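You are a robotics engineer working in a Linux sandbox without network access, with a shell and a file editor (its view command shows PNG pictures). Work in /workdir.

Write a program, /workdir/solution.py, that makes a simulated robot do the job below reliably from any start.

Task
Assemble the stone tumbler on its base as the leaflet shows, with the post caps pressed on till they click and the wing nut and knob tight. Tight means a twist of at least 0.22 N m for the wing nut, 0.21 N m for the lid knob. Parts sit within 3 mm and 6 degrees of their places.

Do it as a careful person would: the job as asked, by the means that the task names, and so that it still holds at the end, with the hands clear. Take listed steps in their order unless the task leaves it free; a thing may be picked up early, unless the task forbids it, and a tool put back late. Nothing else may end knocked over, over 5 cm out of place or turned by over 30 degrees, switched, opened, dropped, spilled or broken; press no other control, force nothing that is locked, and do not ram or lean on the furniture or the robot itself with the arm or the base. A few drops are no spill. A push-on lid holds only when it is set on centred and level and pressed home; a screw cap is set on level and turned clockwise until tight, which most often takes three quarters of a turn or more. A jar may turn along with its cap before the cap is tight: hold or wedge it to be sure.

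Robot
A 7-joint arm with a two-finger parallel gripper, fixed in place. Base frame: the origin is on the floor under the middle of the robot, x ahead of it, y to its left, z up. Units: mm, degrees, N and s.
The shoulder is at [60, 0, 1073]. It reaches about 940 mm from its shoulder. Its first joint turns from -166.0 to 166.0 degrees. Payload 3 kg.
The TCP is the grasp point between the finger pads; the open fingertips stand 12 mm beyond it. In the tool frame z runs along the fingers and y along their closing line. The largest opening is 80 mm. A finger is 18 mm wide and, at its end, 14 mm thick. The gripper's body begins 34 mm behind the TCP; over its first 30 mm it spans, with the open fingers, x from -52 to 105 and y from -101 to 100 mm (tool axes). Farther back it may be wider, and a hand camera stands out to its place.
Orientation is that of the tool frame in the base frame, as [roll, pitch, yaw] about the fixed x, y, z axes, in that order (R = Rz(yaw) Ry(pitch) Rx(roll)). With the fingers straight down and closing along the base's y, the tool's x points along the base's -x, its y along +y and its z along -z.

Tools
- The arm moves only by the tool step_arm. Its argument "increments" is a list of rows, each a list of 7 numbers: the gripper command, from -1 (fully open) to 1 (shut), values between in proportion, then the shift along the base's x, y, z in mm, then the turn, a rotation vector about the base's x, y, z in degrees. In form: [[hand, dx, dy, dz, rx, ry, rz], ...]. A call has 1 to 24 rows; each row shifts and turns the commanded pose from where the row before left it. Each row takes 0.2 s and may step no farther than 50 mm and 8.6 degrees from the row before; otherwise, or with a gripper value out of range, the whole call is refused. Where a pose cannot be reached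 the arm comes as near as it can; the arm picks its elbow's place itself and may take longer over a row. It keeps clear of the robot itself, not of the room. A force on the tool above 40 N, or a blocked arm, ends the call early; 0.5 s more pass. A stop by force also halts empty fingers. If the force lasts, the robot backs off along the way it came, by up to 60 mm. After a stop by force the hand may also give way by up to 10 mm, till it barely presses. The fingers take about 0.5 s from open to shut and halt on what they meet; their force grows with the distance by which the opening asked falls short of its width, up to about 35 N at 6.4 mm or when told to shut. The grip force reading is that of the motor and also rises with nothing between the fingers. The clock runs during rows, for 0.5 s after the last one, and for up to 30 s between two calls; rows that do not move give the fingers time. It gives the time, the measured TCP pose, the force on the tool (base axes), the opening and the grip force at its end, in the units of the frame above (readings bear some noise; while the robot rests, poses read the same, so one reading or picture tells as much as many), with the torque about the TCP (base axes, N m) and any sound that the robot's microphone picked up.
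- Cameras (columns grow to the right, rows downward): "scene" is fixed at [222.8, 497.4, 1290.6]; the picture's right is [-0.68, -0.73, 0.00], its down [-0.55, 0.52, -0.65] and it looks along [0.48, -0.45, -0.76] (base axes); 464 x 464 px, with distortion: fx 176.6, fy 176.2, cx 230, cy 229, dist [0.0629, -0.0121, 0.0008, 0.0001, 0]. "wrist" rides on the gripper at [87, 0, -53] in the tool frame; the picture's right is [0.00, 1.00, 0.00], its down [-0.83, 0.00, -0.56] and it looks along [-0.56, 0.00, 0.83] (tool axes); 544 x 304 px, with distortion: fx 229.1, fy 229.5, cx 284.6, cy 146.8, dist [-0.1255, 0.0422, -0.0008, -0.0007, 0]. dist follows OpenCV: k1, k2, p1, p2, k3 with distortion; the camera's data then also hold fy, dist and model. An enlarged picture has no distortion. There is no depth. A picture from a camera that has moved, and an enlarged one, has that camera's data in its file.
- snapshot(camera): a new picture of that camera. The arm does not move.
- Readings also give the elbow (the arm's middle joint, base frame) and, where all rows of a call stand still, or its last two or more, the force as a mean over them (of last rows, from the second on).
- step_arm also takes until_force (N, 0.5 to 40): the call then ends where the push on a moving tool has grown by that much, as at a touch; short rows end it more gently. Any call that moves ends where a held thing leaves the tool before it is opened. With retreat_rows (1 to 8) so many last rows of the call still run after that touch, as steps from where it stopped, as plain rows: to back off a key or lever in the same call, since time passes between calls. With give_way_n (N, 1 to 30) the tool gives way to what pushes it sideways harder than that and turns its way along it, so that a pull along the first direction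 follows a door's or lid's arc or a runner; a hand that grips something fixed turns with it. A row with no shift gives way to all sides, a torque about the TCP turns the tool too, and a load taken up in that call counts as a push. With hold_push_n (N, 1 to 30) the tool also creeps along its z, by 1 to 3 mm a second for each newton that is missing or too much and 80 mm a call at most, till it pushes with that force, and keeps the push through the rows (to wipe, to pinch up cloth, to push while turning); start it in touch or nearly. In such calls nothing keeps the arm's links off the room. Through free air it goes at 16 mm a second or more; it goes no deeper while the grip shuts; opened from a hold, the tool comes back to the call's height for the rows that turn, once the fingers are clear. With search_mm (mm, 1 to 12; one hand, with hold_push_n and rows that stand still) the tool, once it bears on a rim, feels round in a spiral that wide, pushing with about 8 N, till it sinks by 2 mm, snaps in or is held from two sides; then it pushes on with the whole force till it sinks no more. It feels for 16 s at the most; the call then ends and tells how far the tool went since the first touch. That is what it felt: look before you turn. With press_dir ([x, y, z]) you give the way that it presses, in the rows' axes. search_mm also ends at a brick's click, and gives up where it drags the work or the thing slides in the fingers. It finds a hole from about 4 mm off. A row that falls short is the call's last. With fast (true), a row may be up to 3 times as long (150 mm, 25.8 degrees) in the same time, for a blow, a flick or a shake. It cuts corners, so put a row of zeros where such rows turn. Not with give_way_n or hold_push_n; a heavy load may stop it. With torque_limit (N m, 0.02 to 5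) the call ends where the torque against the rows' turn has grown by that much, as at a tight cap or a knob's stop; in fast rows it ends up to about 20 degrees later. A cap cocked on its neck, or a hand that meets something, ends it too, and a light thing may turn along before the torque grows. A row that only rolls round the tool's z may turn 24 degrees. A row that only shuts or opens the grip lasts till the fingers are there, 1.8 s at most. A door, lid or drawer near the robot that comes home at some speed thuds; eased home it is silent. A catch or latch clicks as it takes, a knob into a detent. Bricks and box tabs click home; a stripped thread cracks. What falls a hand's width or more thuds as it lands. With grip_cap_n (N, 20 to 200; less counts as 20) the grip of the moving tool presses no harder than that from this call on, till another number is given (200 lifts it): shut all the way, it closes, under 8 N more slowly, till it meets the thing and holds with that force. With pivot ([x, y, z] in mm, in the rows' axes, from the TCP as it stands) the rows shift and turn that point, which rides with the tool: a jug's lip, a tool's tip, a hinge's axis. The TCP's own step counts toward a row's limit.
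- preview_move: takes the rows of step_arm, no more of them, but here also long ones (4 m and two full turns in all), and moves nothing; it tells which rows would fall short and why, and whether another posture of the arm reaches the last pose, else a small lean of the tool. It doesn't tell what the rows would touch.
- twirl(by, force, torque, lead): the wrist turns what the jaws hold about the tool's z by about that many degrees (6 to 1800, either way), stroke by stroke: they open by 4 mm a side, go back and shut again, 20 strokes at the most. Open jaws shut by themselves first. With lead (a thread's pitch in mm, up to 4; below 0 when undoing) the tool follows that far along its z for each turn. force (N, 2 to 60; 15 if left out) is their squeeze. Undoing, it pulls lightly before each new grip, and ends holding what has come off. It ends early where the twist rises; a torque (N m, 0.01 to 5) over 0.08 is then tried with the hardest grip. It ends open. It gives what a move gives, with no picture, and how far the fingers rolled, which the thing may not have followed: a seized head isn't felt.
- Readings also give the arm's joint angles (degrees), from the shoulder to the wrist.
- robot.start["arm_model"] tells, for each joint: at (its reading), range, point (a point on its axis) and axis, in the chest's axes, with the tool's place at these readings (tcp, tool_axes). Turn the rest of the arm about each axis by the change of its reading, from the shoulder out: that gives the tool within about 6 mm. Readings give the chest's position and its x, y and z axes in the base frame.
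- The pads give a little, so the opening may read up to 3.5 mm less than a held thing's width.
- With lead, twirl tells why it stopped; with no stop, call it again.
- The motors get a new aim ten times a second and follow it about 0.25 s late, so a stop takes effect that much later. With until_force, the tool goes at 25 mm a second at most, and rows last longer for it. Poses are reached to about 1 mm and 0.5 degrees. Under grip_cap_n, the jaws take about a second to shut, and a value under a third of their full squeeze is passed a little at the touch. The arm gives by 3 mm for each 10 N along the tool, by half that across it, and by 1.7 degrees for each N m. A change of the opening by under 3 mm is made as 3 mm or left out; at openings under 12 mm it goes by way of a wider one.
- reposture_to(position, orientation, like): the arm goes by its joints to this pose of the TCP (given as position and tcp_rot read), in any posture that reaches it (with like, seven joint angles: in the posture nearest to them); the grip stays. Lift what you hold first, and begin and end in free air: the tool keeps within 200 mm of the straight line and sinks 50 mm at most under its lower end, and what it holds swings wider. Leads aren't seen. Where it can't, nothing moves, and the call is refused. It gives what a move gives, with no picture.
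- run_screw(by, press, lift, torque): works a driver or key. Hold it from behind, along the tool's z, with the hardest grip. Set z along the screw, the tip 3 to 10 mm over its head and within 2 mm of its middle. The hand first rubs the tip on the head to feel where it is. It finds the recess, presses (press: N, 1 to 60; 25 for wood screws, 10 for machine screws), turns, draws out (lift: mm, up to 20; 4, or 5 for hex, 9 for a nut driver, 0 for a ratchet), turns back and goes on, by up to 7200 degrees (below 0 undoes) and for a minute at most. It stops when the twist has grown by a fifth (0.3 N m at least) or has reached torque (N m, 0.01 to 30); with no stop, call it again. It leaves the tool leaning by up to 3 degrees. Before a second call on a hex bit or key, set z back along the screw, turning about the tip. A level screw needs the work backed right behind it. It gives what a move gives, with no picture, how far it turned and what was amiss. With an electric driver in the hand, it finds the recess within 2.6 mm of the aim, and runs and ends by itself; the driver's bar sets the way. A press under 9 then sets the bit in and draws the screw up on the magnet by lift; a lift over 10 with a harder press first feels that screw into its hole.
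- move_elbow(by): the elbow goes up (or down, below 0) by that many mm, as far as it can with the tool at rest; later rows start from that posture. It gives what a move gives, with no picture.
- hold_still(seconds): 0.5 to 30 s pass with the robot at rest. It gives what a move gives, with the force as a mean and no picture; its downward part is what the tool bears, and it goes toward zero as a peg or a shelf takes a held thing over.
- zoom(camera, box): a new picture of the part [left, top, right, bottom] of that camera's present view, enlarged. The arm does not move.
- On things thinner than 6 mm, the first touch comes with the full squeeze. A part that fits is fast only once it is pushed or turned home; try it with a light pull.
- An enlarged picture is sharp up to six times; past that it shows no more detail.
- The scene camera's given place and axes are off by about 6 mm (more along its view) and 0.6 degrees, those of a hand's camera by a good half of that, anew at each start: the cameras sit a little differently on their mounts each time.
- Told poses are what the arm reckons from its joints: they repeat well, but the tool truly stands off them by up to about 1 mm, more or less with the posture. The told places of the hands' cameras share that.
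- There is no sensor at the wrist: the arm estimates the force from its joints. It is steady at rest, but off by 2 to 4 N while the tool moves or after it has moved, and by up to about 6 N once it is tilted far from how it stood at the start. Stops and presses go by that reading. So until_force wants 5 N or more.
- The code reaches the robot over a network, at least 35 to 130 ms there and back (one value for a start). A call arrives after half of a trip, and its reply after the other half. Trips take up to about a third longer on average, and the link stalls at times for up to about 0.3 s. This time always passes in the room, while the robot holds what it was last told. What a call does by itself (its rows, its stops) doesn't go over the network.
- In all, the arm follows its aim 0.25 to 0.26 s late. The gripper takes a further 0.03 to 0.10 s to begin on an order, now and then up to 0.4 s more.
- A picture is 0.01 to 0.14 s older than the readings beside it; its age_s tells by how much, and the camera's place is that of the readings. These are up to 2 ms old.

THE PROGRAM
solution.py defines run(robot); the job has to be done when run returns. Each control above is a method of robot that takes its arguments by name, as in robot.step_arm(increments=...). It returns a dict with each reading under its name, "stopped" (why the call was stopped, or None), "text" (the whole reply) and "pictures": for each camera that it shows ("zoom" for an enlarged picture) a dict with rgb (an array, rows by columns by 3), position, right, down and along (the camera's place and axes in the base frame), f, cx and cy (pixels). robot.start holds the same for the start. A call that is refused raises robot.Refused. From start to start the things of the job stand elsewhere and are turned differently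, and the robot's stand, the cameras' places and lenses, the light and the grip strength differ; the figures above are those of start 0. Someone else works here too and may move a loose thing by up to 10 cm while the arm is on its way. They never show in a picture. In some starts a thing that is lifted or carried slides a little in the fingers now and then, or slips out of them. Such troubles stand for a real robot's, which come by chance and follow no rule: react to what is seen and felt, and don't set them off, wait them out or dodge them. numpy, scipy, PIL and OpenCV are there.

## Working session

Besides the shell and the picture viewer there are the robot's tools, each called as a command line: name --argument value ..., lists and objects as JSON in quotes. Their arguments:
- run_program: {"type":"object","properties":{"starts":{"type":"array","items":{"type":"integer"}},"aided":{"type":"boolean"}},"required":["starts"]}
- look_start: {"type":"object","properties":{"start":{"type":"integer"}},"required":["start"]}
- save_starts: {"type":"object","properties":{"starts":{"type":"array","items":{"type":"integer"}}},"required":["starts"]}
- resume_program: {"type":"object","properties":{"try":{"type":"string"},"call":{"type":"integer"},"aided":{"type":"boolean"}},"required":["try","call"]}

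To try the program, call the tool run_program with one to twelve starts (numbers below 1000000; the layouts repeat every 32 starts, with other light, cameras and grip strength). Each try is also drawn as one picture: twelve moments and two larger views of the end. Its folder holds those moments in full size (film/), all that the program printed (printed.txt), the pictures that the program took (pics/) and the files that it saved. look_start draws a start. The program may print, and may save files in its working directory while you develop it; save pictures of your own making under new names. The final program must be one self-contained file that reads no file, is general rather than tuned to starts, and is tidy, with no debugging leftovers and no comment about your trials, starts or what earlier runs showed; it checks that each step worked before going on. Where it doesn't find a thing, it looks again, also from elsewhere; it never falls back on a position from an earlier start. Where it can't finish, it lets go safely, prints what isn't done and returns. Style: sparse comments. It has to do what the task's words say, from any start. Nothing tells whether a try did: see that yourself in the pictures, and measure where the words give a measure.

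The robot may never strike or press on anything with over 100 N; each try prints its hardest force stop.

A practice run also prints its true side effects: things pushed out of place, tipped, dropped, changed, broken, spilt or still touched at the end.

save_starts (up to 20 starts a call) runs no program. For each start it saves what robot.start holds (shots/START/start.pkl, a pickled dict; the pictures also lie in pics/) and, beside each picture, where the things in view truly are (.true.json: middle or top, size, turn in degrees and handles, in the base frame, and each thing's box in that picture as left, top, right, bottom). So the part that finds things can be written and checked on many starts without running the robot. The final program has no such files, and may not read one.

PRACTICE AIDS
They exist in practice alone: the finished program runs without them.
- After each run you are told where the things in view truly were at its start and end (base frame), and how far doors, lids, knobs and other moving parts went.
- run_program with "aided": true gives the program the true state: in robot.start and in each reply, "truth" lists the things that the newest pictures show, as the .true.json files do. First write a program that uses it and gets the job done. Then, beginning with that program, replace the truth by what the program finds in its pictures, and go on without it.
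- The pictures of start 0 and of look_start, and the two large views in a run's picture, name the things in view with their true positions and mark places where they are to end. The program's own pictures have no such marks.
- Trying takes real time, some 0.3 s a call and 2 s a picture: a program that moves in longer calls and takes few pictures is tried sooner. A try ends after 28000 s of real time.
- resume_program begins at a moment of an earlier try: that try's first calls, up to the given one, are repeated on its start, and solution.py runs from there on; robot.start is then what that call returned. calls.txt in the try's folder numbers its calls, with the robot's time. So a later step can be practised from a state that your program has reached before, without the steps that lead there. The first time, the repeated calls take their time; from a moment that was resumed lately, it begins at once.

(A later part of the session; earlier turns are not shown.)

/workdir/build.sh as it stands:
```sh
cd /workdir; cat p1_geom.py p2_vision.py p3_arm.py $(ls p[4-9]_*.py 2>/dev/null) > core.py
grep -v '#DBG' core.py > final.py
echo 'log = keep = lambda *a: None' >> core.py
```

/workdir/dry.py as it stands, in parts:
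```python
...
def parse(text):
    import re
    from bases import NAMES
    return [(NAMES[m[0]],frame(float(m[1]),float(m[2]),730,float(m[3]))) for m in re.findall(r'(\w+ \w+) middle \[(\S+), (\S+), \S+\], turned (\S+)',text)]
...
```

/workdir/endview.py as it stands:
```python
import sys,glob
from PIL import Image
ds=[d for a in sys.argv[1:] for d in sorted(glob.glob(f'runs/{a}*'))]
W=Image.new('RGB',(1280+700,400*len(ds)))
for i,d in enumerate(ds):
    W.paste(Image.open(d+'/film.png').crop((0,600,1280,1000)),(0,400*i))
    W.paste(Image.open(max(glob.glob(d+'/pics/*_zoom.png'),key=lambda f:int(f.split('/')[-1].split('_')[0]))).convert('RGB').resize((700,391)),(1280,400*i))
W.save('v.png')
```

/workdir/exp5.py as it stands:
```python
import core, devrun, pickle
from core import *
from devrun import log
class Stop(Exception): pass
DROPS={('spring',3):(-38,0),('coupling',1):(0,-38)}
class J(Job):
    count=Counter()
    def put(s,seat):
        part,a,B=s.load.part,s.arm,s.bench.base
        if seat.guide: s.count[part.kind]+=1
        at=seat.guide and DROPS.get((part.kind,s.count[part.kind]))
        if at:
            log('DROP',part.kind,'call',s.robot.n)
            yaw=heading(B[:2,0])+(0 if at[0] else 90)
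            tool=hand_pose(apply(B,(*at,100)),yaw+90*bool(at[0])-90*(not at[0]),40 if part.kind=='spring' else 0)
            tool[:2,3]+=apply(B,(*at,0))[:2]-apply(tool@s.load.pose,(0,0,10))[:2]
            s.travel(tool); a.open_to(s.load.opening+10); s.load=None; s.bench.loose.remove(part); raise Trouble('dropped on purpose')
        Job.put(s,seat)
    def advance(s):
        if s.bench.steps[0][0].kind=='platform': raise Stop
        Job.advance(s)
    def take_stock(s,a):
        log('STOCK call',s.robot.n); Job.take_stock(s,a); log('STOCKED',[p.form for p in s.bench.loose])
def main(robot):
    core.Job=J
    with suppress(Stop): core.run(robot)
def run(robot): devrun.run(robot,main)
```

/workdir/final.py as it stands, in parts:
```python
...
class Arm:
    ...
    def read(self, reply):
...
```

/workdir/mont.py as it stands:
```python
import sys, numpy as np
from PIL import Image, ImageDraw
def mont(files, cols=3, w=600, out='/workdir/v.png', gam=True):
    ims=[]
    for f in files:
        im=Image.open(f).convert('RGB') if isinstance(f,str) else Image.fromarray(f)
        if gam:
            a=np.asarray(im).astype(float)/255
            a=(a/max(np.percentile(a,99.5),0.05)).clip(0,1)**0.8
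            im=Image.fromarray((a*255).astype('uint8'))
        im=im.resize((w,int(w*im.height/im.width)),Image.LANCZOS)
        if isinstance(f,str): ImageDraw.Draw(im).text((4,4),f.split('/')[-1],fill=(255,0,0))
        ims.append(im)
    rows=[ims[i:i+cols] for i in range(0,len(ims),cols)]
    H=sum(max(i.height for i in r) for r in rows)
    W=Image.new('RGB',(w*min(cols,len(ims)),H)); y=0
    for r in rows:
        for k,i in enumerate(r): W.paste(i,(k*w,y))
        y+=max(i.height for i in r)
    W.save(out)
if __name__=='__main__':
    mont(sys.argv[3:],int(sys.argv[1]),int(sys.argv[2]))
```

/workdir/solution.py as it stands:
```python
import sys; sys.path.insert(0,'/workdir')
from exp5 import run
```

```bash
cd /workdir; grep -E "^(DROP|SOFT|STOCK|ledge|inspect|PRINT|real|leaflet|   !|GRASP)" runs/072_start5/log.txt | cut -c1-260; python3 mont.py 3 620 $(ls runs/072_start5/d*_ledge_*.jpg | head -9)
```

```text
STOCK call 23
leaflet [235.79 251.96   0.     0.     0.     1.5 ] 0.90
STOCKED ['bowl', 'cap', 'cap', 'washer', 'cap', 'coupling', 'spring', 'spacer', 'spring', 'spring', 'spring', 'lid', 'platform', 'knob', 'cap', 'cushion', 'nut']
GRASP coupling 0.07 tilt 0.00 coupling@[0 0] 87.70
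DROP coupling call 51
PRINT Setback: dropped on purpose.
STOCK call 54
ledge base coupling [ -2. -34.   0.] 0.78 lying coupling [ -2. -34.  90.] 0.54 lying coupling [ -8. -12.  15.] 0.20 coupling [  2. -11.  68.] 0.12 lying coupling [ 13. -23. 124.] 0.11
inspect [596.59 191.94  -3.04] coupling 0.88 lying coupling 0.61
STOCKED ['bowl', 'cap', 'lid', 'washer', 'cap', 'knob', 'cushion', 'spring', 'spring', 'cap', 'spring', 'spacer', 'spring', 'platform', 'nut', 'cap', 'coupling']
GRASP spring 0.70 tilt 0.00 spring@[50 50] 279.40
GRASP spring 0.70 tilt 0.00 spring@[ 50 -50] 326.40
   ! 140 step_arm stopped in row 6: the held thing left the tool; the commanded pose is now the measured one  [727.9, 196.9, 894.7] [1.8, 38.5, 17.7, 91.1, -13.6, 52.5, -46.1] []
PRINT Setback: the arm stopped on its way: stopped in row 6: the held thing left the tool; the commanded pose is now the measured one.
STOCK call 142
inspect [762.17 190.4  167.96] spring 0.30 lying spring 0.56
ledge base coupling [ -2. -34.   0.] 0.77 lying coupling [ -4. -32.  90.] 0.53 lying coupling [ -9. -13.  19.] 0.20 coupling [ -7. -10.  23.] 0.18 lying coupling [ 12. -24. 128.] 0.11
inspect [596.59 191.94  -3.04] coupling 0.87 lying coupling 0.60
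STOCKED ['bowl', 'lid', 'cap', 'washer', 'cap', 'knob', 'cushion', 'spring', 'spring', 'spacer', 'cap', 'platform', 'cap', 'lying spring', 'nut', 'coupling']
GRASP spring 0.03 tilt 0.00 spring@[-150.  185.] TABLE 496.80
GRASP spring 0.15 tilt 45.00 spring@[-150.  185.] TABLE 533.00
PRINT Setback: the spring had fallen over.
STOCK call 238
inspect [451.77 417.    -0.04] spring 0.89 lying spring 0.35
ledge base coupling [ -2. -34.  -4.] 0.77 lying coupling [ -4. -32.  90.] 0.54 lying coupling [ -9. -13.  19.] 0.21 coupling [ -7. -10.  23.] 0.17 lying coupling [ 12. -24. 128.] 0.12
inspect [596.59 191.94  -0.81] coupling 0.87 lying coupling 0.59
STOCKED ['bowl', 'cap', 'lid', 'washer', 'knob', 'cap', 'cushion', 'spring', 'cap', 'spacer', 'spring', 'spring', 'cap', 'platform', 'nut', 'coupling']
GRASP spring 0.70 tilt 0.00 spring@[ 50 -50] 724.40
DROP spring call 316
PRINT Setback: dropped on purpose.
STOCK call 319
inspect [ 426.44  615.55 -153.93] spring 0.13 lying spring 0.38
inspect [391.42 535.12 110.96] spring 0.13 lying spring 0.39
ledge base lying spring [-36.  19.  90.] 0.68 lying spring [-36.   6.  90.] 0.32 lying spring [-36.  31.  90.] 0.30 spring [-34.  28.   0.] 0.28 spring [-34.  11.   0.] 0.19
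inspect [563.48 244.46  89.96] spring 0.24 lying spring 0.70
ledge base coupling [ -2. -34.   0.] 0.76 lying coupling [ -4. -32.  90.] 0.52 lying coupling [ -8. -12.  15.] 0.20 coupling [  2. -11.  68.] 0.14 lying coupling [ 13. -23. 124.] 0.12
inspect [596.59 191.94  -3.04] coupling 0.88 lying coupling 0.60
STOCKED ['bowl', 'lid', 'cap', 'washer', 'knob', 'cap', 'spring', 'cushion', 'spring', 'cap', 'spacer', 'platform', 'cap', 'nut', 'lying spring', 'coupling']
GRASP spring 6.52 tilt 21.00 spring@[-150.  185.] TABLE 1005.90
PRINT Setback: the spring had fallen over.
STOCK call 423
inspect [451.16 411.55  -0.04] spring 0.89 lying spring 0.38
ledge base coupling [ -2. -34.   0.] 0.78 lying coupling [ -4. -32.  90.] 0.54 lying coupling [ -9. -13.  19.] 0.20 coupling [  2. -11.  68.] 0.12 lying coupling [ 12. -25. 124.] 0.11
inspect [595.99 191.94  -3.04] coupling 0.87 lying coupling 0.59
STOCKED ['bowl', 'cap', 'lid', 'washer', 'knob', 'cap', 'cushion', 'cap', 'spring', 'spring', 'spacer', 'spring', 'platform', 'nut', 'cap', 'coupling']
GRASP spring 0.70 tilt 0.00 spring@[ 50 -50] 1193.10
GRASP spring 0.70 tilt 0.00 spring@[-50  50] 1244.80
GRASP spring 0.70 tilt 0.00 spring@[-50 -50] 1277.80
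GRASP coupling 1.53 tilt 0.00 coupling@[0 0] 1311.10
real 1260 {'zoom': [108, 59.199999999999996], 'step_arm': [347, 812.1000000000008], 'snapshot': [89, 50.30000000000002], 'reposture_to': [18, 23.6]}
```

View /workdir/v.png

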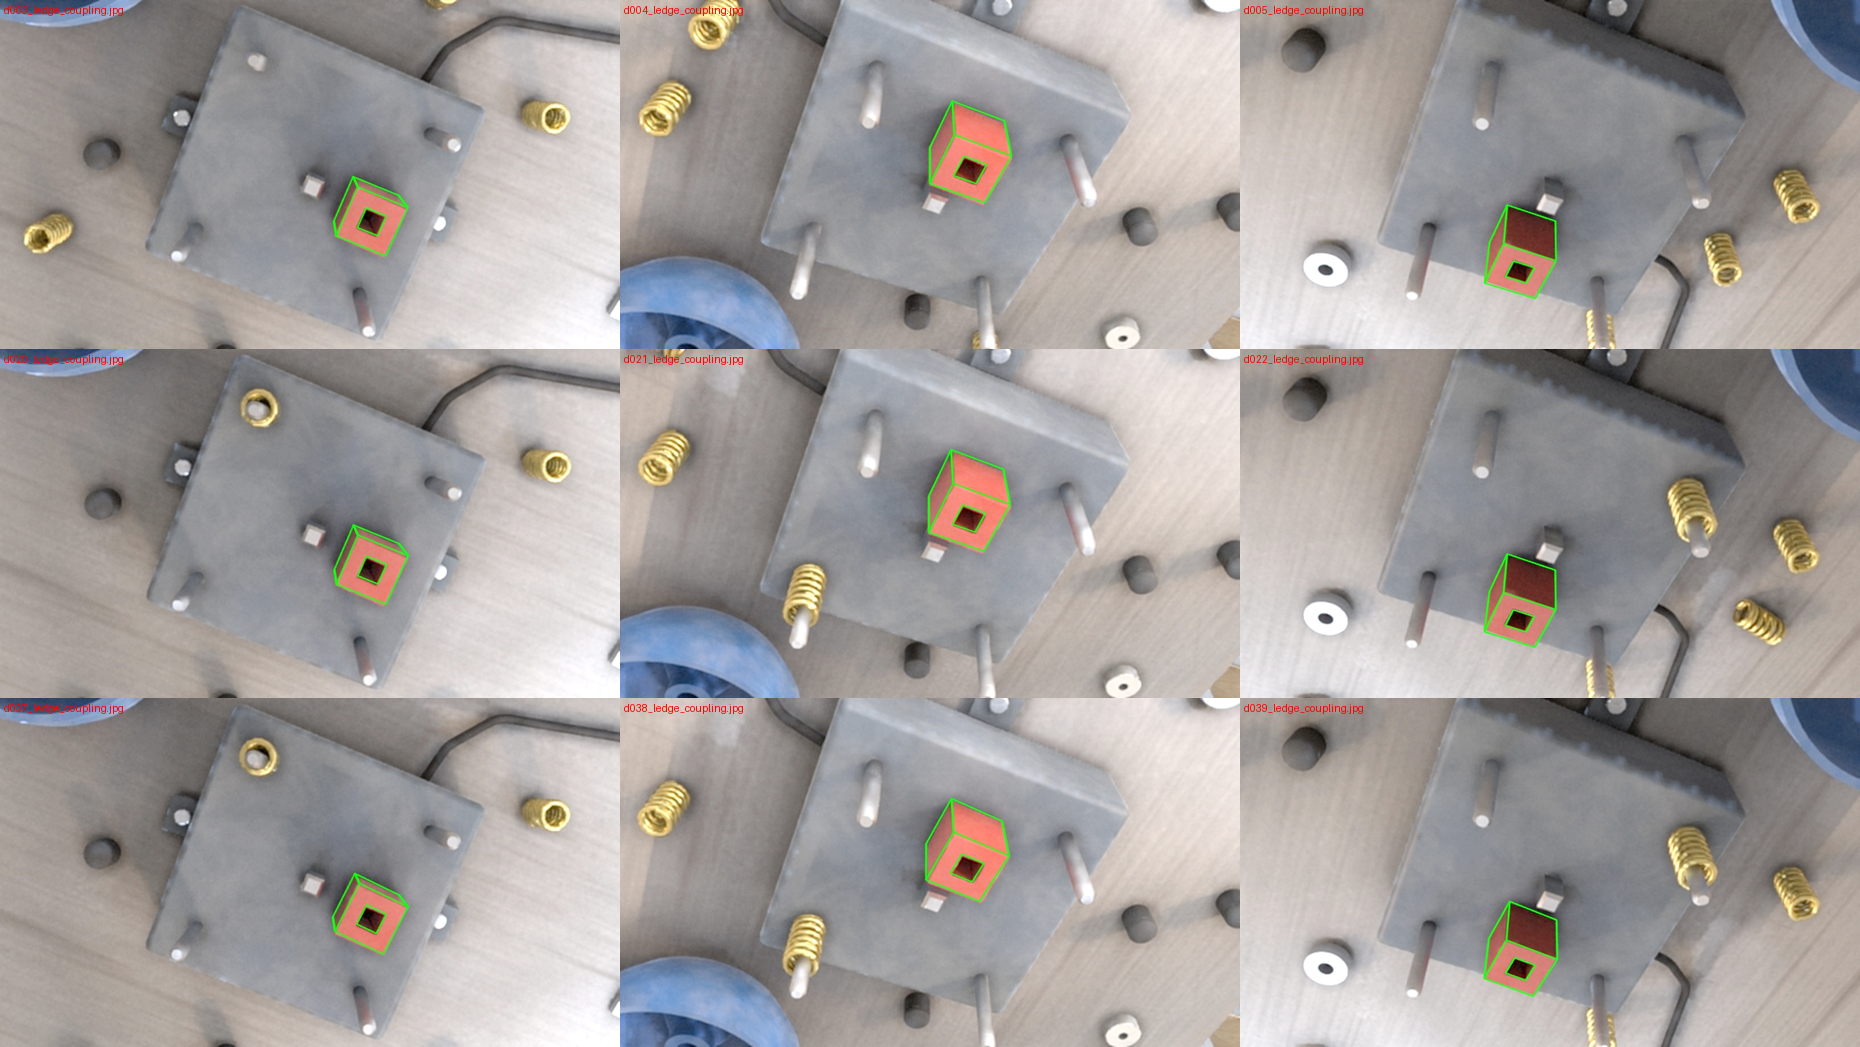

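```bash
cd /workdir; sh build.sh; awk 'length>120' final.py; python3 - <<'E'
import ast,re,collections
s=open('final.py').read(); t=ast.parse(s)
words=collections.Counter(re.findall(r'[A-Za-z_]\w*',s))
for n in ast.walk(t):
    names=[]
    if isinstance(n,(ast.FunctionDef,ast.ClassDef)): names=[n.name]
    elif isinstance(n,ast.Name) and isinstance(n.ctx,ast.Store): names=[n.id]
    elif isinstance(n,ast.Attribute) and isinstance(n.ctx,ast.Store): names=[n.attr]
    elif isinstance(n,ast.alias): names=[n.asname or n.name]
    for x in names:
        if words[x]<2 and not x.startswith('__'): print('unused',x)
for f in ast.walk(t):
    if isinstance(f,ast.FunctionDef):
        st={n.id for n in ast.walk(f) if isinstance(n,ast.Name) and isinstance(n.ctx,ast.Store)}|{a.arg for a in f.args.args}
        ld={n.id for n in ast.walk(f) if isinstance(n,ast.Name) and isinstance(n.ctx,ast.Load)}
        if st-ld-{'_','self'}: print(f.name,st-ld-{'_','self'})
print(len(s.split('\n')), [l for l in s.split('\n') if '#' in l and not l.strip().startswith('# ---')], re.findall(r'\b(?:open|log|keep|truth|pickle)\(',s))
E
grep -n "print(" final.py; sed -n '/def look_round/,/taking a part/p' final.py
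```

```text
edges {'eye'}
1983 [] ['log(']
1968:                print(f'Setback: {trouble}.')
1982:    print(f'Not done: {"; ".join(undone)}.' if undone else 'The tumbler is assembled.')
    def look_round(self, place, points):
        """Enlarged pictures of these points from three sides."""
        views, far = [], np.linalg.norm(place[:2, 3] - SHOULDER[:2]) > 580
        for yaw, tilt in ((180 * far, 25), (90, 0), (-90, 0)):
            self.look_at(apply(place, (0, 0, 10)), yaw, tilt)
            views.append(self.arm.zoom(points))
        return views

    def inspect(self, part, others):
        """The part as it proves to lie from close by; None if it isn't there."""
        views = self.look_round(part.pose, part.bounds(part.pose, 18))
        blockers = self.bench.solids(self.bench.fitted + others)
        matches = [(*attitude(form, part.pose, views, blockers), form) for form in forms(part.kind)]
        pose, score, form = max(matches, key=lambda match: match[1] * (1.12 if 'upturned' in match[2] else 1))
        return Part(form, pose) if score > 0.48 else None

    def search_ledges(self, kind):
        """Looks for a small part on top of the large ones."""
        bench = self.bench
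        blockers, small = bench.solids(bench.parts()), [part for part in bench.parts() if part.size < 40]
        for ground, ledge in bench.ledges():
            views, seen = self.look_round(ledge, apply(ledge, circle(95, 0).tolist() + circle(85, 35).tolist())), []
            for form in forms(kind):
                for place, _ in likely_places(form, views, ledge, (70, 70), 8, LOOKS[ground]):
                    if (part := Part(form, place)).clear_of(small):
                        part.pose, score, _ = identify(form, place, views, blockers)
                        seen.append((score, part))
            seen.sort(key=lambda sighting: -sighting[0])
            for score, part in seen[:2]:
                if score > 0.35 and (part := self.inspect(part, bench.loose)) and part.clear_of(small):
                    bench.loose.append(part)
                    return

    def take_stock(self, attempt):
        """Finds the parts that are still to be fitted."""
        bench, views, known, inspected = self.bench, [], self.bench.loose, []
        wanted = Counter(seat.kind for step in bench.steps for seat in step)
        bench.loose = known + [Part('platform', bench.base)] * ('platform' in wanted)

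        def confirmed(part, plain):
            for old in known:
                if plain and old.form == part.form and apart(old.pose, part.pose) < 3:
                    return old
            if plain and not (self.disturbed and forms(part.kind) != [part.kind]):
                return part
            for earlier, result in inspected:
                if earlier.kind == part.kind and apart(earlier.pose, part.pose) < 12:
                    return result
            inspected.append((part, self.inspect(part, found)))
            return inspected[-1][1]

        def lacking(kind):
            return sum(part.kind == kind for part in found) < wanted[kind]

        def free(part):
            return np.abs((inv(bench.base) @ part.pose)[:2, 3]).max() > 76 and part.clear_of(found)

        for k, least in ((attempt, PLAIN), (attempt + 1, FAINT)):
            views += self.survey(apply(frame(yaw=140 * k), (35 * bool(k), 0, 0)))
            seen, found = [s for kind, count in wanted.items() for s in self.sightings(kind, count, views, known)], []
            for rating, part in sorted(seen, key=lambda s: -s[0] - (s[0] > PLAIN and s[1].kind == 'bowl')):
                if rating > least and lacking(part.kind) and free(part):
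                    if (part := confirmed(part, rating > PLAIN)) and free(part):
                        found.append(part)
            if len(found) == sum(wanted.values()):
                break
        bench.loose, self.disturbed = found, True
        for old in known:
            if lacking(old.kind) and bench.steps and old.seat in bench.steps[0] and self.seen_seated(old, 0.15):
                bench.note(old)
                wanted[old.kind] -= 1
        for kind in wanted:
            if lacking(kind) and LOOKS[kind].face[2] < 40:
                self.search_ledges(kind)

    # ------------------------------------------------------------ taking a part
```

```bash
cd /workdir; cp final.py solution.py; cp final.py vers/v5.py
```

```text
(no output)
```

run_program --starts '[130,131,132]'

```text
start 130: the program ran to its end; ended at 1423 s after 751 calls; force stops 0; side effects: none; picture: runs/073_start130/film.png
truly, at the start (base frame, mm): drive coupling middle [423.0, 333.0, 746.0], turned -124.0 degrees; coil spring middle [769.0, 373.0, 747.0], turned -72.0 degrees; coil spring middle [759.0, 307.0, 747.0], turned 27.0 degrees; coil spring middle [474.0, 331.0, 747.0], turned 50.0 degrees; coil spring middle [370.0, 382.0, 747.0], turned 103.0 degrees; bowl platform middle [652.0, 161.0, 794.0], turned 25.0 degrees; bowl cushion middle [465.0, 57.0, 735.0], turned -103.0 degrees; tumbler bowl middle [665.0, 528.0, 767.0], turned -20.0 degrees; steel spacer middle [445.0, 257.0, 735.0], turned -83.0 degrees; bowl lid middle [437.0, 563.0, 744.0], turned 44.0 degrees; nylon washer middle [525.0, 122.0, 735.0], turned 114.0 degrees; post cap middle [707.0, 357.0, 740.0], turned -144.0 degrees; post cap middle [501.0, 395.0, 740.0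], turned -17.0 degrees; post cap middle [423.0, 426.0, 740.0], turned 39.0 degrees; post cap middle [401.0, 59.0, 740.0], turned -88.0 degrees; wing nut middle [581.0, 9.0, 739.0], turned -179.0 degrees
truly, at the end (base frame, mm): coil spring middle [650.0, 274.0, 797.0], turned 50.0 degrees; coil spring middle [547.0, 274.0, 797.0], turned 102.0 degrees; bowl platform middle [598.0, 325.0, 878.0], turned -1.0 degrees; tumbler bowl middle [598.0, 325.0, 866.0], turned -24.0 degrees; bowl lid middle [598.0, 325.0, 912.0], turned 44.0 degrees; nylon washer middle [598.0, 325.0, 931.0], turned 134.0 degrees; post cap middle [648.0, 375.0, 829.0], turned 167.0 degrees; post cap middle [548.0, 275.0, 830.0], turned -47.0 degrees; post cap middle [548.0, 375.0, 829.0], turned 39.0 degrees; post cap middle [648.0, 275.0, 830.0], turned -88.0 degrees; lid knob middle [598.0, 325.0, 945.0], turned 5.0 degrees
Setback: the spring is not where it was seen.
The tumbler is assembled.

start 131: the program ran to its end; ended at 1337 s after 707 calls; force stops 0; side effects: none; picture: runs/073_start131/film.png
truly, at the start (base frame, mm): drive coupling middle [824.0, -184.0, 746.0], turned -94.0 degrees; coil spring middle [569.0, -122.0, 747.0], turned -164.0 degrees; coil spring middle [806.0, -255.0, 747.0], turned -153.0 degrees; coil spring middle [567.0, -305.0, 747.0], turned 158.0 degrees; coil spring middle [566.0, -11.0, 747.0], turned 134.0 degrees; bowl platform middle [541.0, -429.0, 794.0], turned -48.0 degrees; bowl cushion middle [330.0, -240.0, 735.0], turned -95.0 degrees; tumbler bowl middle [891.0, -53.0, 767.0], turned -37.0 degrees; steel spacer middle [518.0, -245.0, 735.0], turned -38.0 degrees; bowl lid middle [739.0, 54.0, 744.0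], turned -133.0 degrees; nylon washer middle [519.0, -170.0, 735.0], turned -145.0 degrees; post cap middle [591.0, 33.0, 740.0], turned 59.0 degrees; post cap middle [686.0, -295.0, 740.0], turned 109.0 degrees; post cap middle [466.0, -142.0, 740.0], turned 72.0 degrees; post cap middle [455.0, -310.0, 740.0], turned 22.0 degrees; wing nut middle [628.0, -44.0, 739.0], turned -30.0 degrees
truly, at the end (base frame, mm): coil spring middle [618.0, -158.0, 797.0], turned 176.0 degrees; coil spring middle [689.0, -230.0, 797.0], turned 159.0 degrees; bowl platform middle [688.0, -158.0, 878.0], turned -44.0 degrees; tumbler bowl middle [687.0, -158.0, 866.0], turned -27.0 degrees; bowl lid middle [688.0, -158.0, 912.0], turned -131.0 degrees; nylon washer middle [688.0, -158.0, 931.0], turned -83.0 degrees; post cap middle [688.0, -228.0, 829.0], turned 58.0 degrees; post cap middle [617.0, -158.0, 829.0], turned 62.0 degrees; lid knob middle [688.0, -158.0, 945.0], turned 19.0 degrees
The tumbler is assembled.

start 132: the program ran to its end; ended at 1441 s after 752 calls; force stops 0; side effects: none; picture: runs/073_start132/film.png
truly, at the start (base frame, mm): drive coupling middle [486.0, 112.0, 746.0], turned -114.0 degrees; coil spring middle [564.0, 375.0, 747.0], turned 53.0 degrees; coil spring middle [674.0, 418.0, 747.0], turned -147.0 degrees; coil spring middle [395.0, 228.0, 747.0], turned -112.0 degrees; coil spring middle [491.0, 337.0, 747.0], turned 44.0 degrees; bowl platform middle [658.0, -42.0, 794.0], turned -35.0 degrees; bowl cushion middle [753.0, 210.0, 735.0], turned 153.0 degrees; tumbler bowl middle [668.0, 569.0, 767.0], turned 57.0 degrees; steel spacer middle [484.0, 277.0, 735.0], turned 97.0 degrees; bowl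 lid middle [446.0, 456.0, 744.0], turned -85.0 degrees; nylon washer middle [460.0, -53.0, 735.0], turned -111.0 degrees; post cap middle [501.0, 191.0, 740.0], turned -27.0 degrees; post cap middle [665.0, 361.0, 740.0], turned 28.0 degrees; post cap middle [520.0, -43.0, 740.0], turned -95.0 degrees; post cap middle [420.0, 274.0, 740.0], turned 124.0 degrees; wing nut middle [439.0, 172.0, 739.0], turned 132.0 degrees
truly, at the end (base frame, mm): coil spring middle [649.0, 174.0, 797.0], turned 44.0 degrees; coil spring middle [547.0, 175.0, 797.0], turned -117.0 degrees; bowl platform middle [598.0, 225.0, 878.0], turned 1.0 degrees; tumbler bowl middle [599.0, 225.0, 866.0], turned 116.0 degrees; bowl lid middle [598.0, 226.0, 912.0], turned -82.0 degrees; nylon washer middle [598.0, 226.0, 931.0], turned -69.0 degrees; post cap middle [648.0, 175.0, 829.0], turned 33.0 degrees; post cap middle [648.0, 275.0, 829.0], turned -92.0 degrees; post cap middle [548.0, 175.0, 829.0], turned 89.0 degrees; post cap middle [548.0, 275.0, 829.0], turned 154.0 degrees; lid knob middle [598.0, 225.0, 945.0], turned 161.0 degrees
Setback: the arm stopped on its way: stopped in row 15: the held thing left the tool; the commanded pose is now the measured one.
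The tumbler is assembled.
```

```bash
cd /workdir; python3 endview.py 073; cp v.png v1.png; grep -n snapshot runs/073_start130/calls.txt | tr '\n' ';'
```

```text
7:7 13.2 s snapshot;26:26 65.2 s snapshot;28:28 67.9 s snapshot;30:30 70.5 s snapshot;32:32 73.2 s snapshot;35:35 80.1 s snapshot;37:37 83.0 s snapshot;39:39 85.9 s snapshot;41:41 88.6 s snapshot;70:70 171.2 s snapshot;72:72 173.7 s snapshot;74:74 176.6 s snapshot;76:76 179.5 s snapshot;79:79 186.6 s snapshot;81:81 189.3 s snapshot;83:83 192.0 s snapshot;85:85 194.7 s snapshot;
```

View /workdir/v1.png

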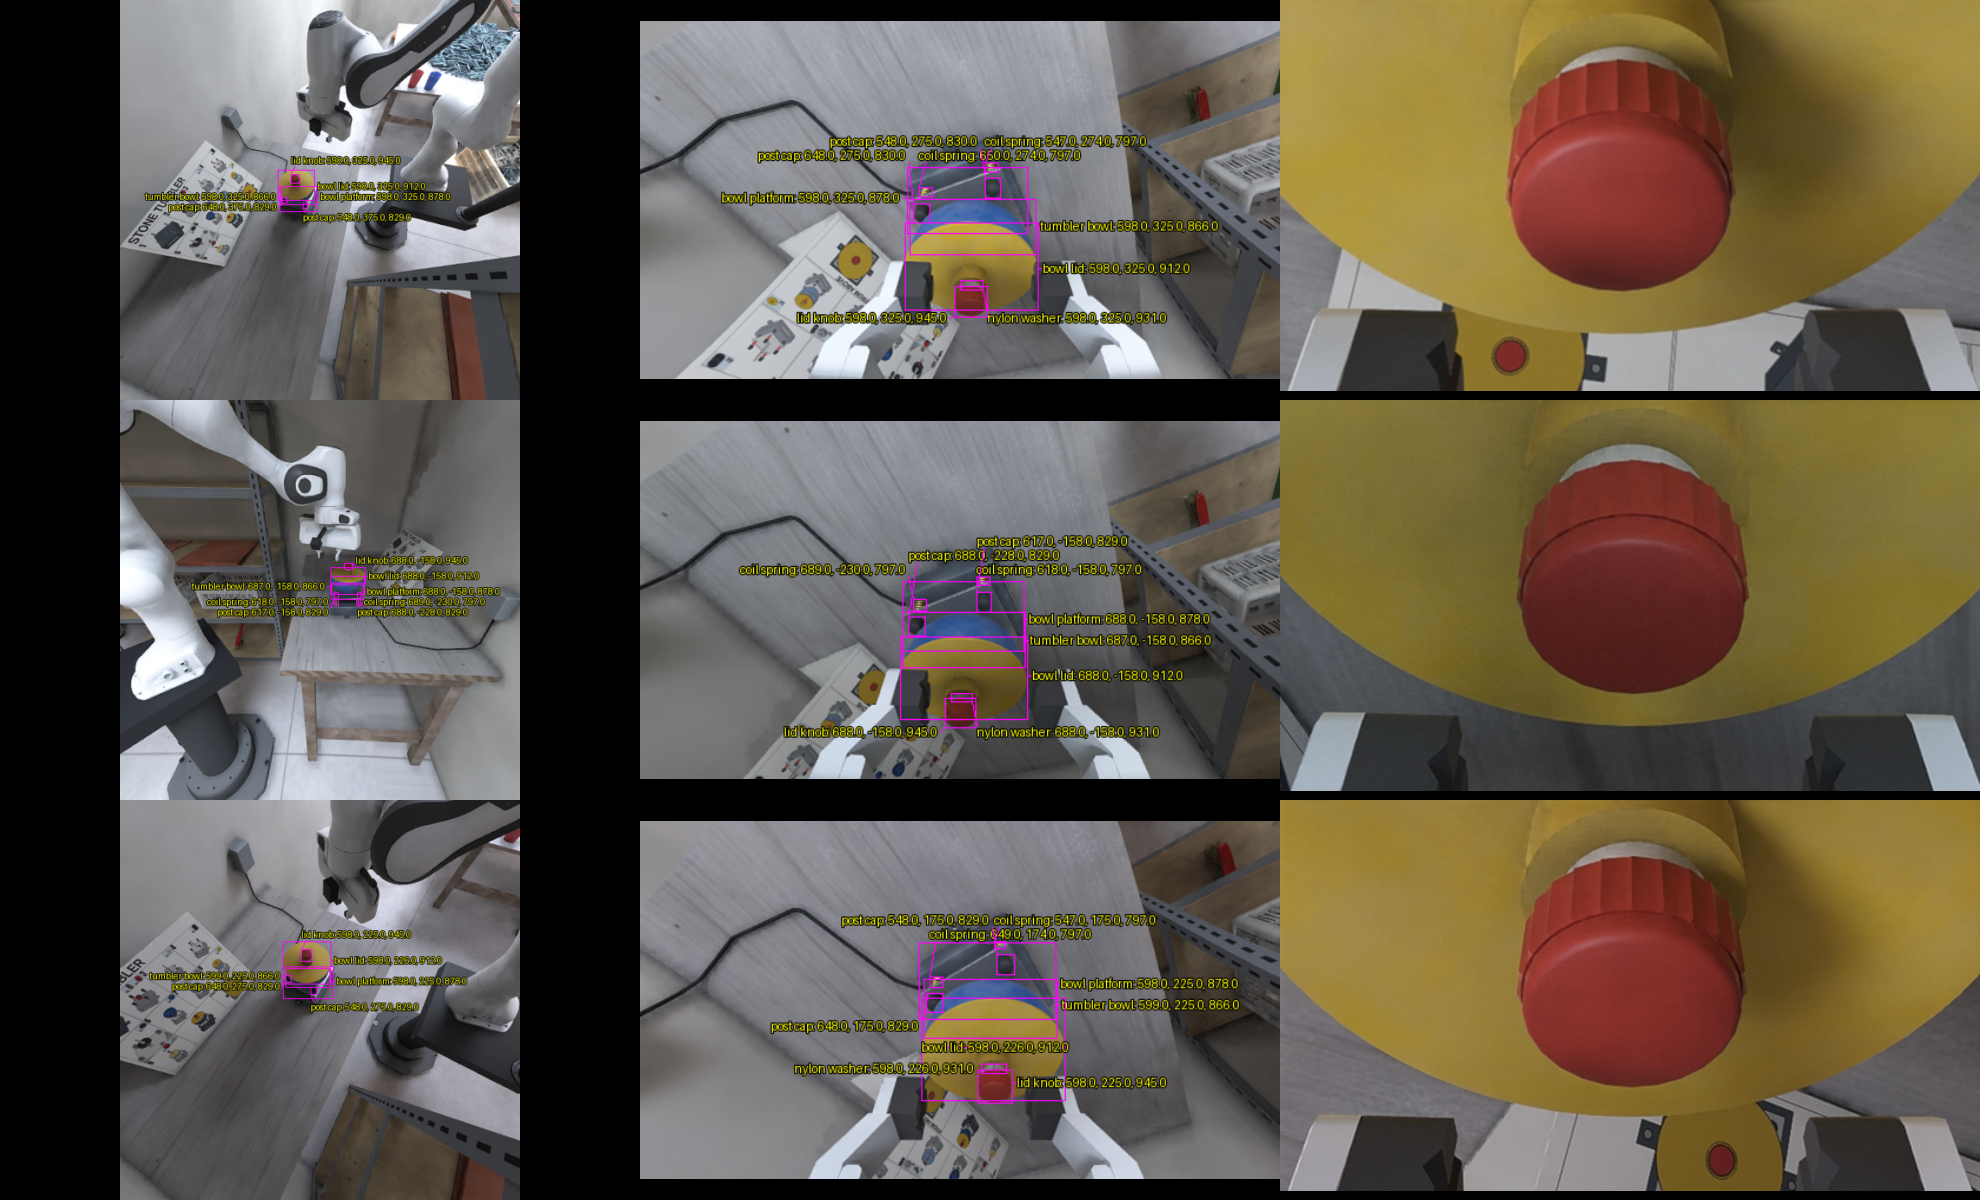

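```bash
cd /workdir; ls runs/073_start130/pics/ | grep png | sed -n 18,40p | tr '\n' ' '; P=runs/073_start130/pics; python3 mont.py 3 620 $P/028_wrist.png $(ls $P/06[0-9]_zoom.png | tail -2) $P/072_wrist.png $P/039_wrist.png $P/083_wrist.png
```

```text
039_wrist.png 043_wrist.png 045_wrist.png 048_wrist.png 050_wrist.png 053_zoom.png 055_zoom.png 063_zoom.png 066_zoom.png 073_zoom.png 076_zoom.png 079_zoom.png 085_wrist.png 087_wrist.png 089_wrist.png 092_wrist.png 095_wrist.png 098_wrist.png 100_wrist.png 102_wrist.png 105_zoom.png 107_zoom.png 111_zoom.png Traceback (most recent call last):
  File "/workdir/mont.py", line 22, in <module>
    mont(sys.argv[3:],int(sys.argv[1]),int(sys.argv[2]))
    ~~~~^^^^^^^^^^^^^^^^^^^^^^^^^^^^^^^^^^^^^^^^^^^^^^^^
  File "/workdir/mont.py", line 6, in mont
    im=Image.open(f).convert('RGB') if isinstance(f,str) else Image.fromarray(f)
       ~~~~~~~~~~^^^
    fp = builtins.open(filename, "rb")
FileNotFoundError: [Errno 2] No such file or directory: 'runs/073_start130/pics/028_wrist.png'
```

View /workdir/v.png

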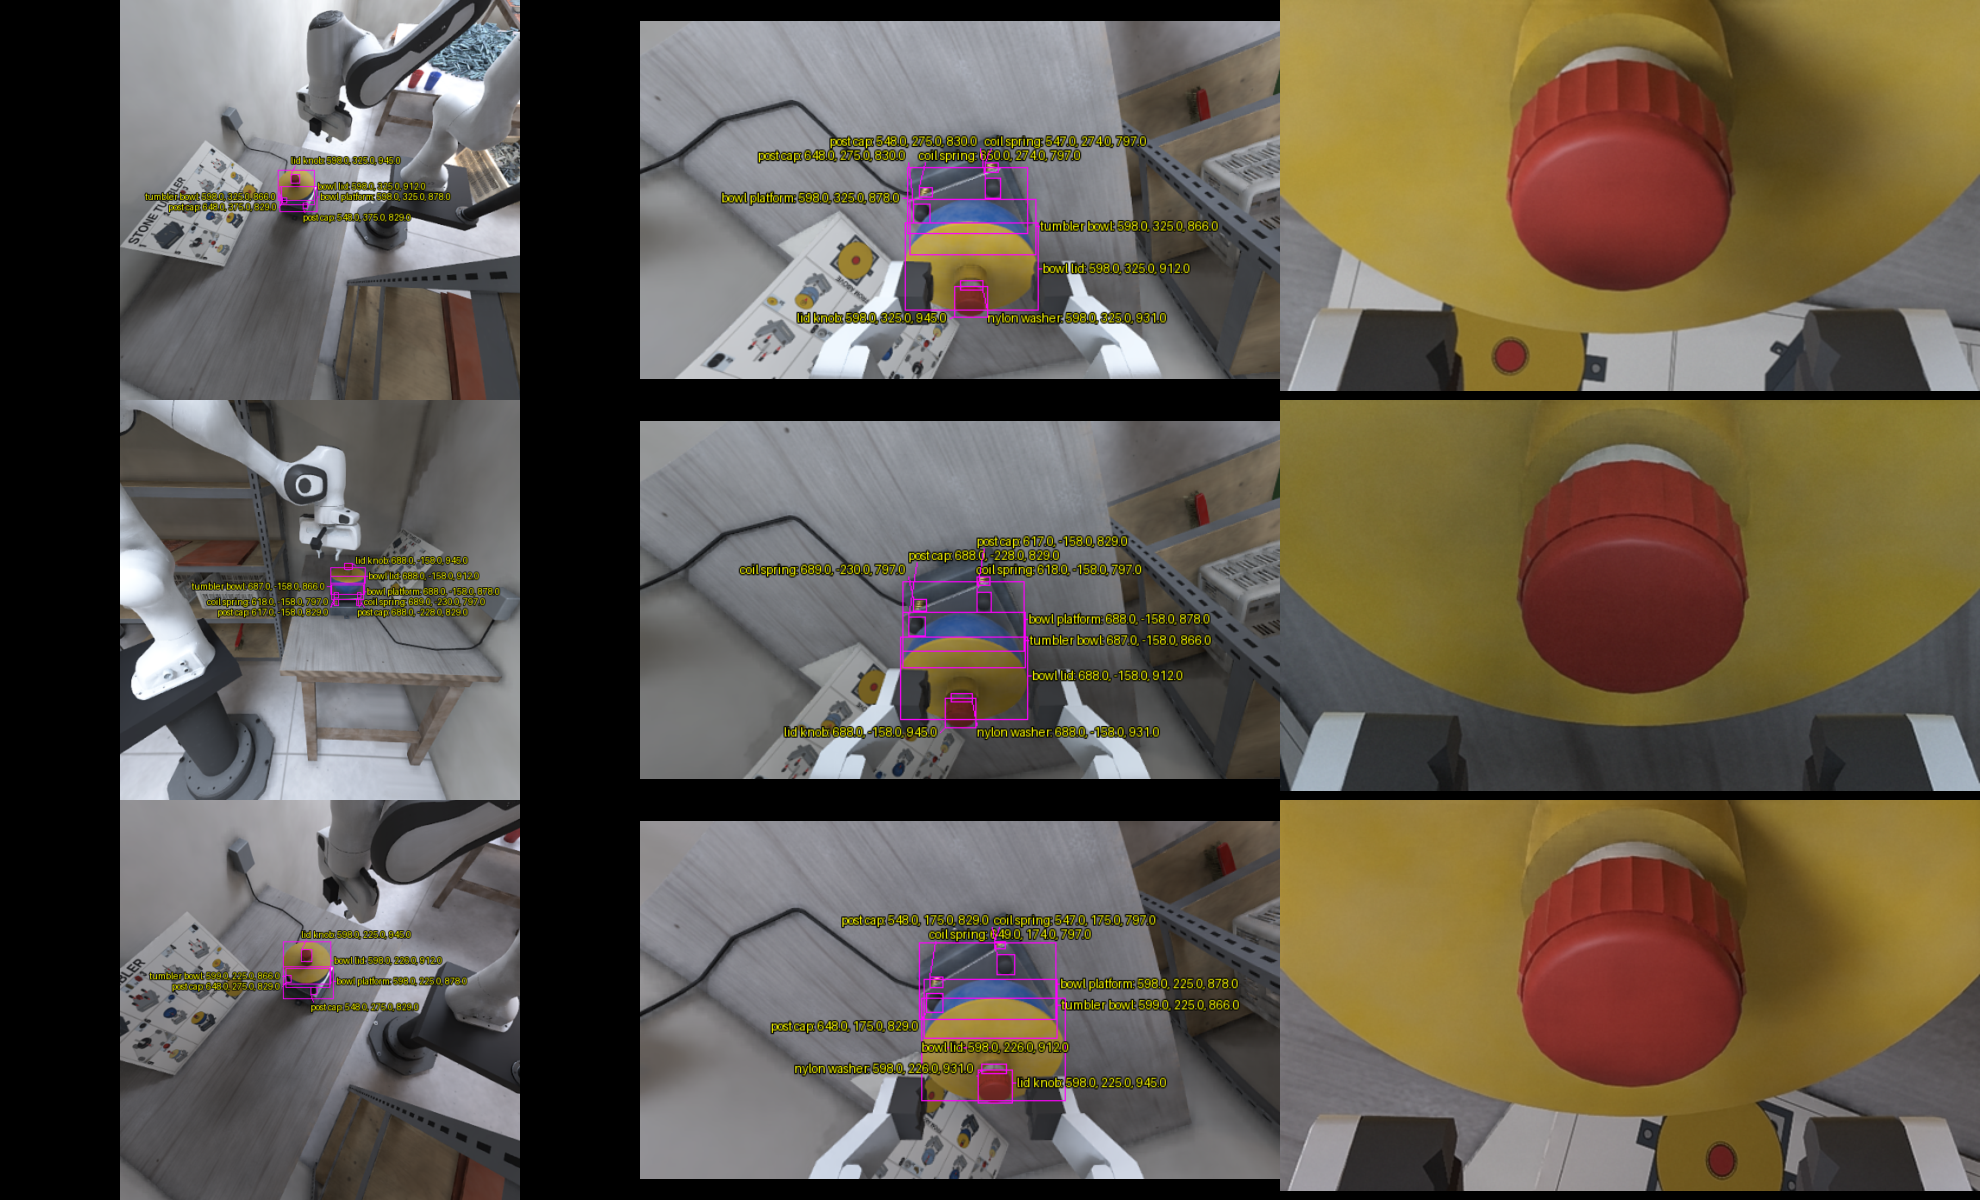

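```bash
cd /workdir; cmp solution.py final.py && echo same; wc -l solution.py; ls runs | tail -5; ls runs/073_start130/pics | head -120 | tr '\n' ' '; cat runs/073_start130/printed.txt | head -60
```

```text
same
1982 solution.py
071_start25
072_start5
073_start130
073_start131
073_start132
000_scene.json 000_scene.png 000_wrist.json 000_wrist.png 001_zoom.json 001_zoom.png 002_zoom.json 002_zoom.png 003_zoom.json 003_zoom.png 009_wrist.json 009_wrist.png 011_zoom.json 011_zoom.png 014_zoom.json 014_zoom.png 016_zoom.json 016_zoom.png 019_zoom.json 019_zoom.png 021_zoom.json 021_zoom.png 024_zoom.json 024_zoom.png 026_zoom.json 026_zoom.png 028_zoom.json 028_zoom.png 032_wrist.json 032_wrist.png 034_wrist.json 034_wrist.png 037_wrist.json 037_wrist.png 039_wrist.json 039_wrist.png 043_wrist.json 043_wrist.png 045_wrist.json 045_wrist.png 048_wrist.json 048_wrist.png 050_wrist.json 050_wrist.png 053_zoom.json 053_zoom.png 055_zoom.json 055_zoom.png 063_zoom.json 063_zoom.png 066_zoom.json 066_zoom.png 073_zoom.json 073_zoom.png 076_zoom.json 076_zoom.png 079_zoom.json 079_zoom.png 085_wrist.json 085_wrist.png 087_wrist.json 087_wrist.png 089_wrist.json 089_wrist.png 092_wrist.json 092_wrist.png 095_wrist.json 095_wrist.png 098_wrist.json 098_wrist.png 100_wrist.json 100_wrist.png 102_wrist.json 102_wrist.png 105_zoom.json 105_zoom.png 107_zoom.json 107_zoom.png 111_zoom.json 111_zoom.png 113_zoom.json 113_zoom.png 116_zoom.json 116_zoom.png 122_zoom.json 122_zoom.png 124_zoom.json 124_zoom.png 132_zoom.json 132_zoom.png 136_zoom.json 136_zoom.png 138_zoom.json 138_zoom.png 142_zoom.json 142_zoom.png 145_zoom.json 145_zoom.png 153_zoom.json 153_zoom.png 157_zoom.json 157_zoom.png 159_zoom.json 159_zoom.png 167_zoom.json 167_zoom.png 169_zoom.json 169_zoom.png 179_zoom.json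 179_zoom.png 182_zoom.json 182_zoom.png 184_zoom.json 184_zoom.png 192_zoom.json 192_zoom.png 194_zoom.json 194_zoom.png 206_zoom.json 206_zoom.png Setback: the spring is not where it was seen.
The tumbler is assembled.
```

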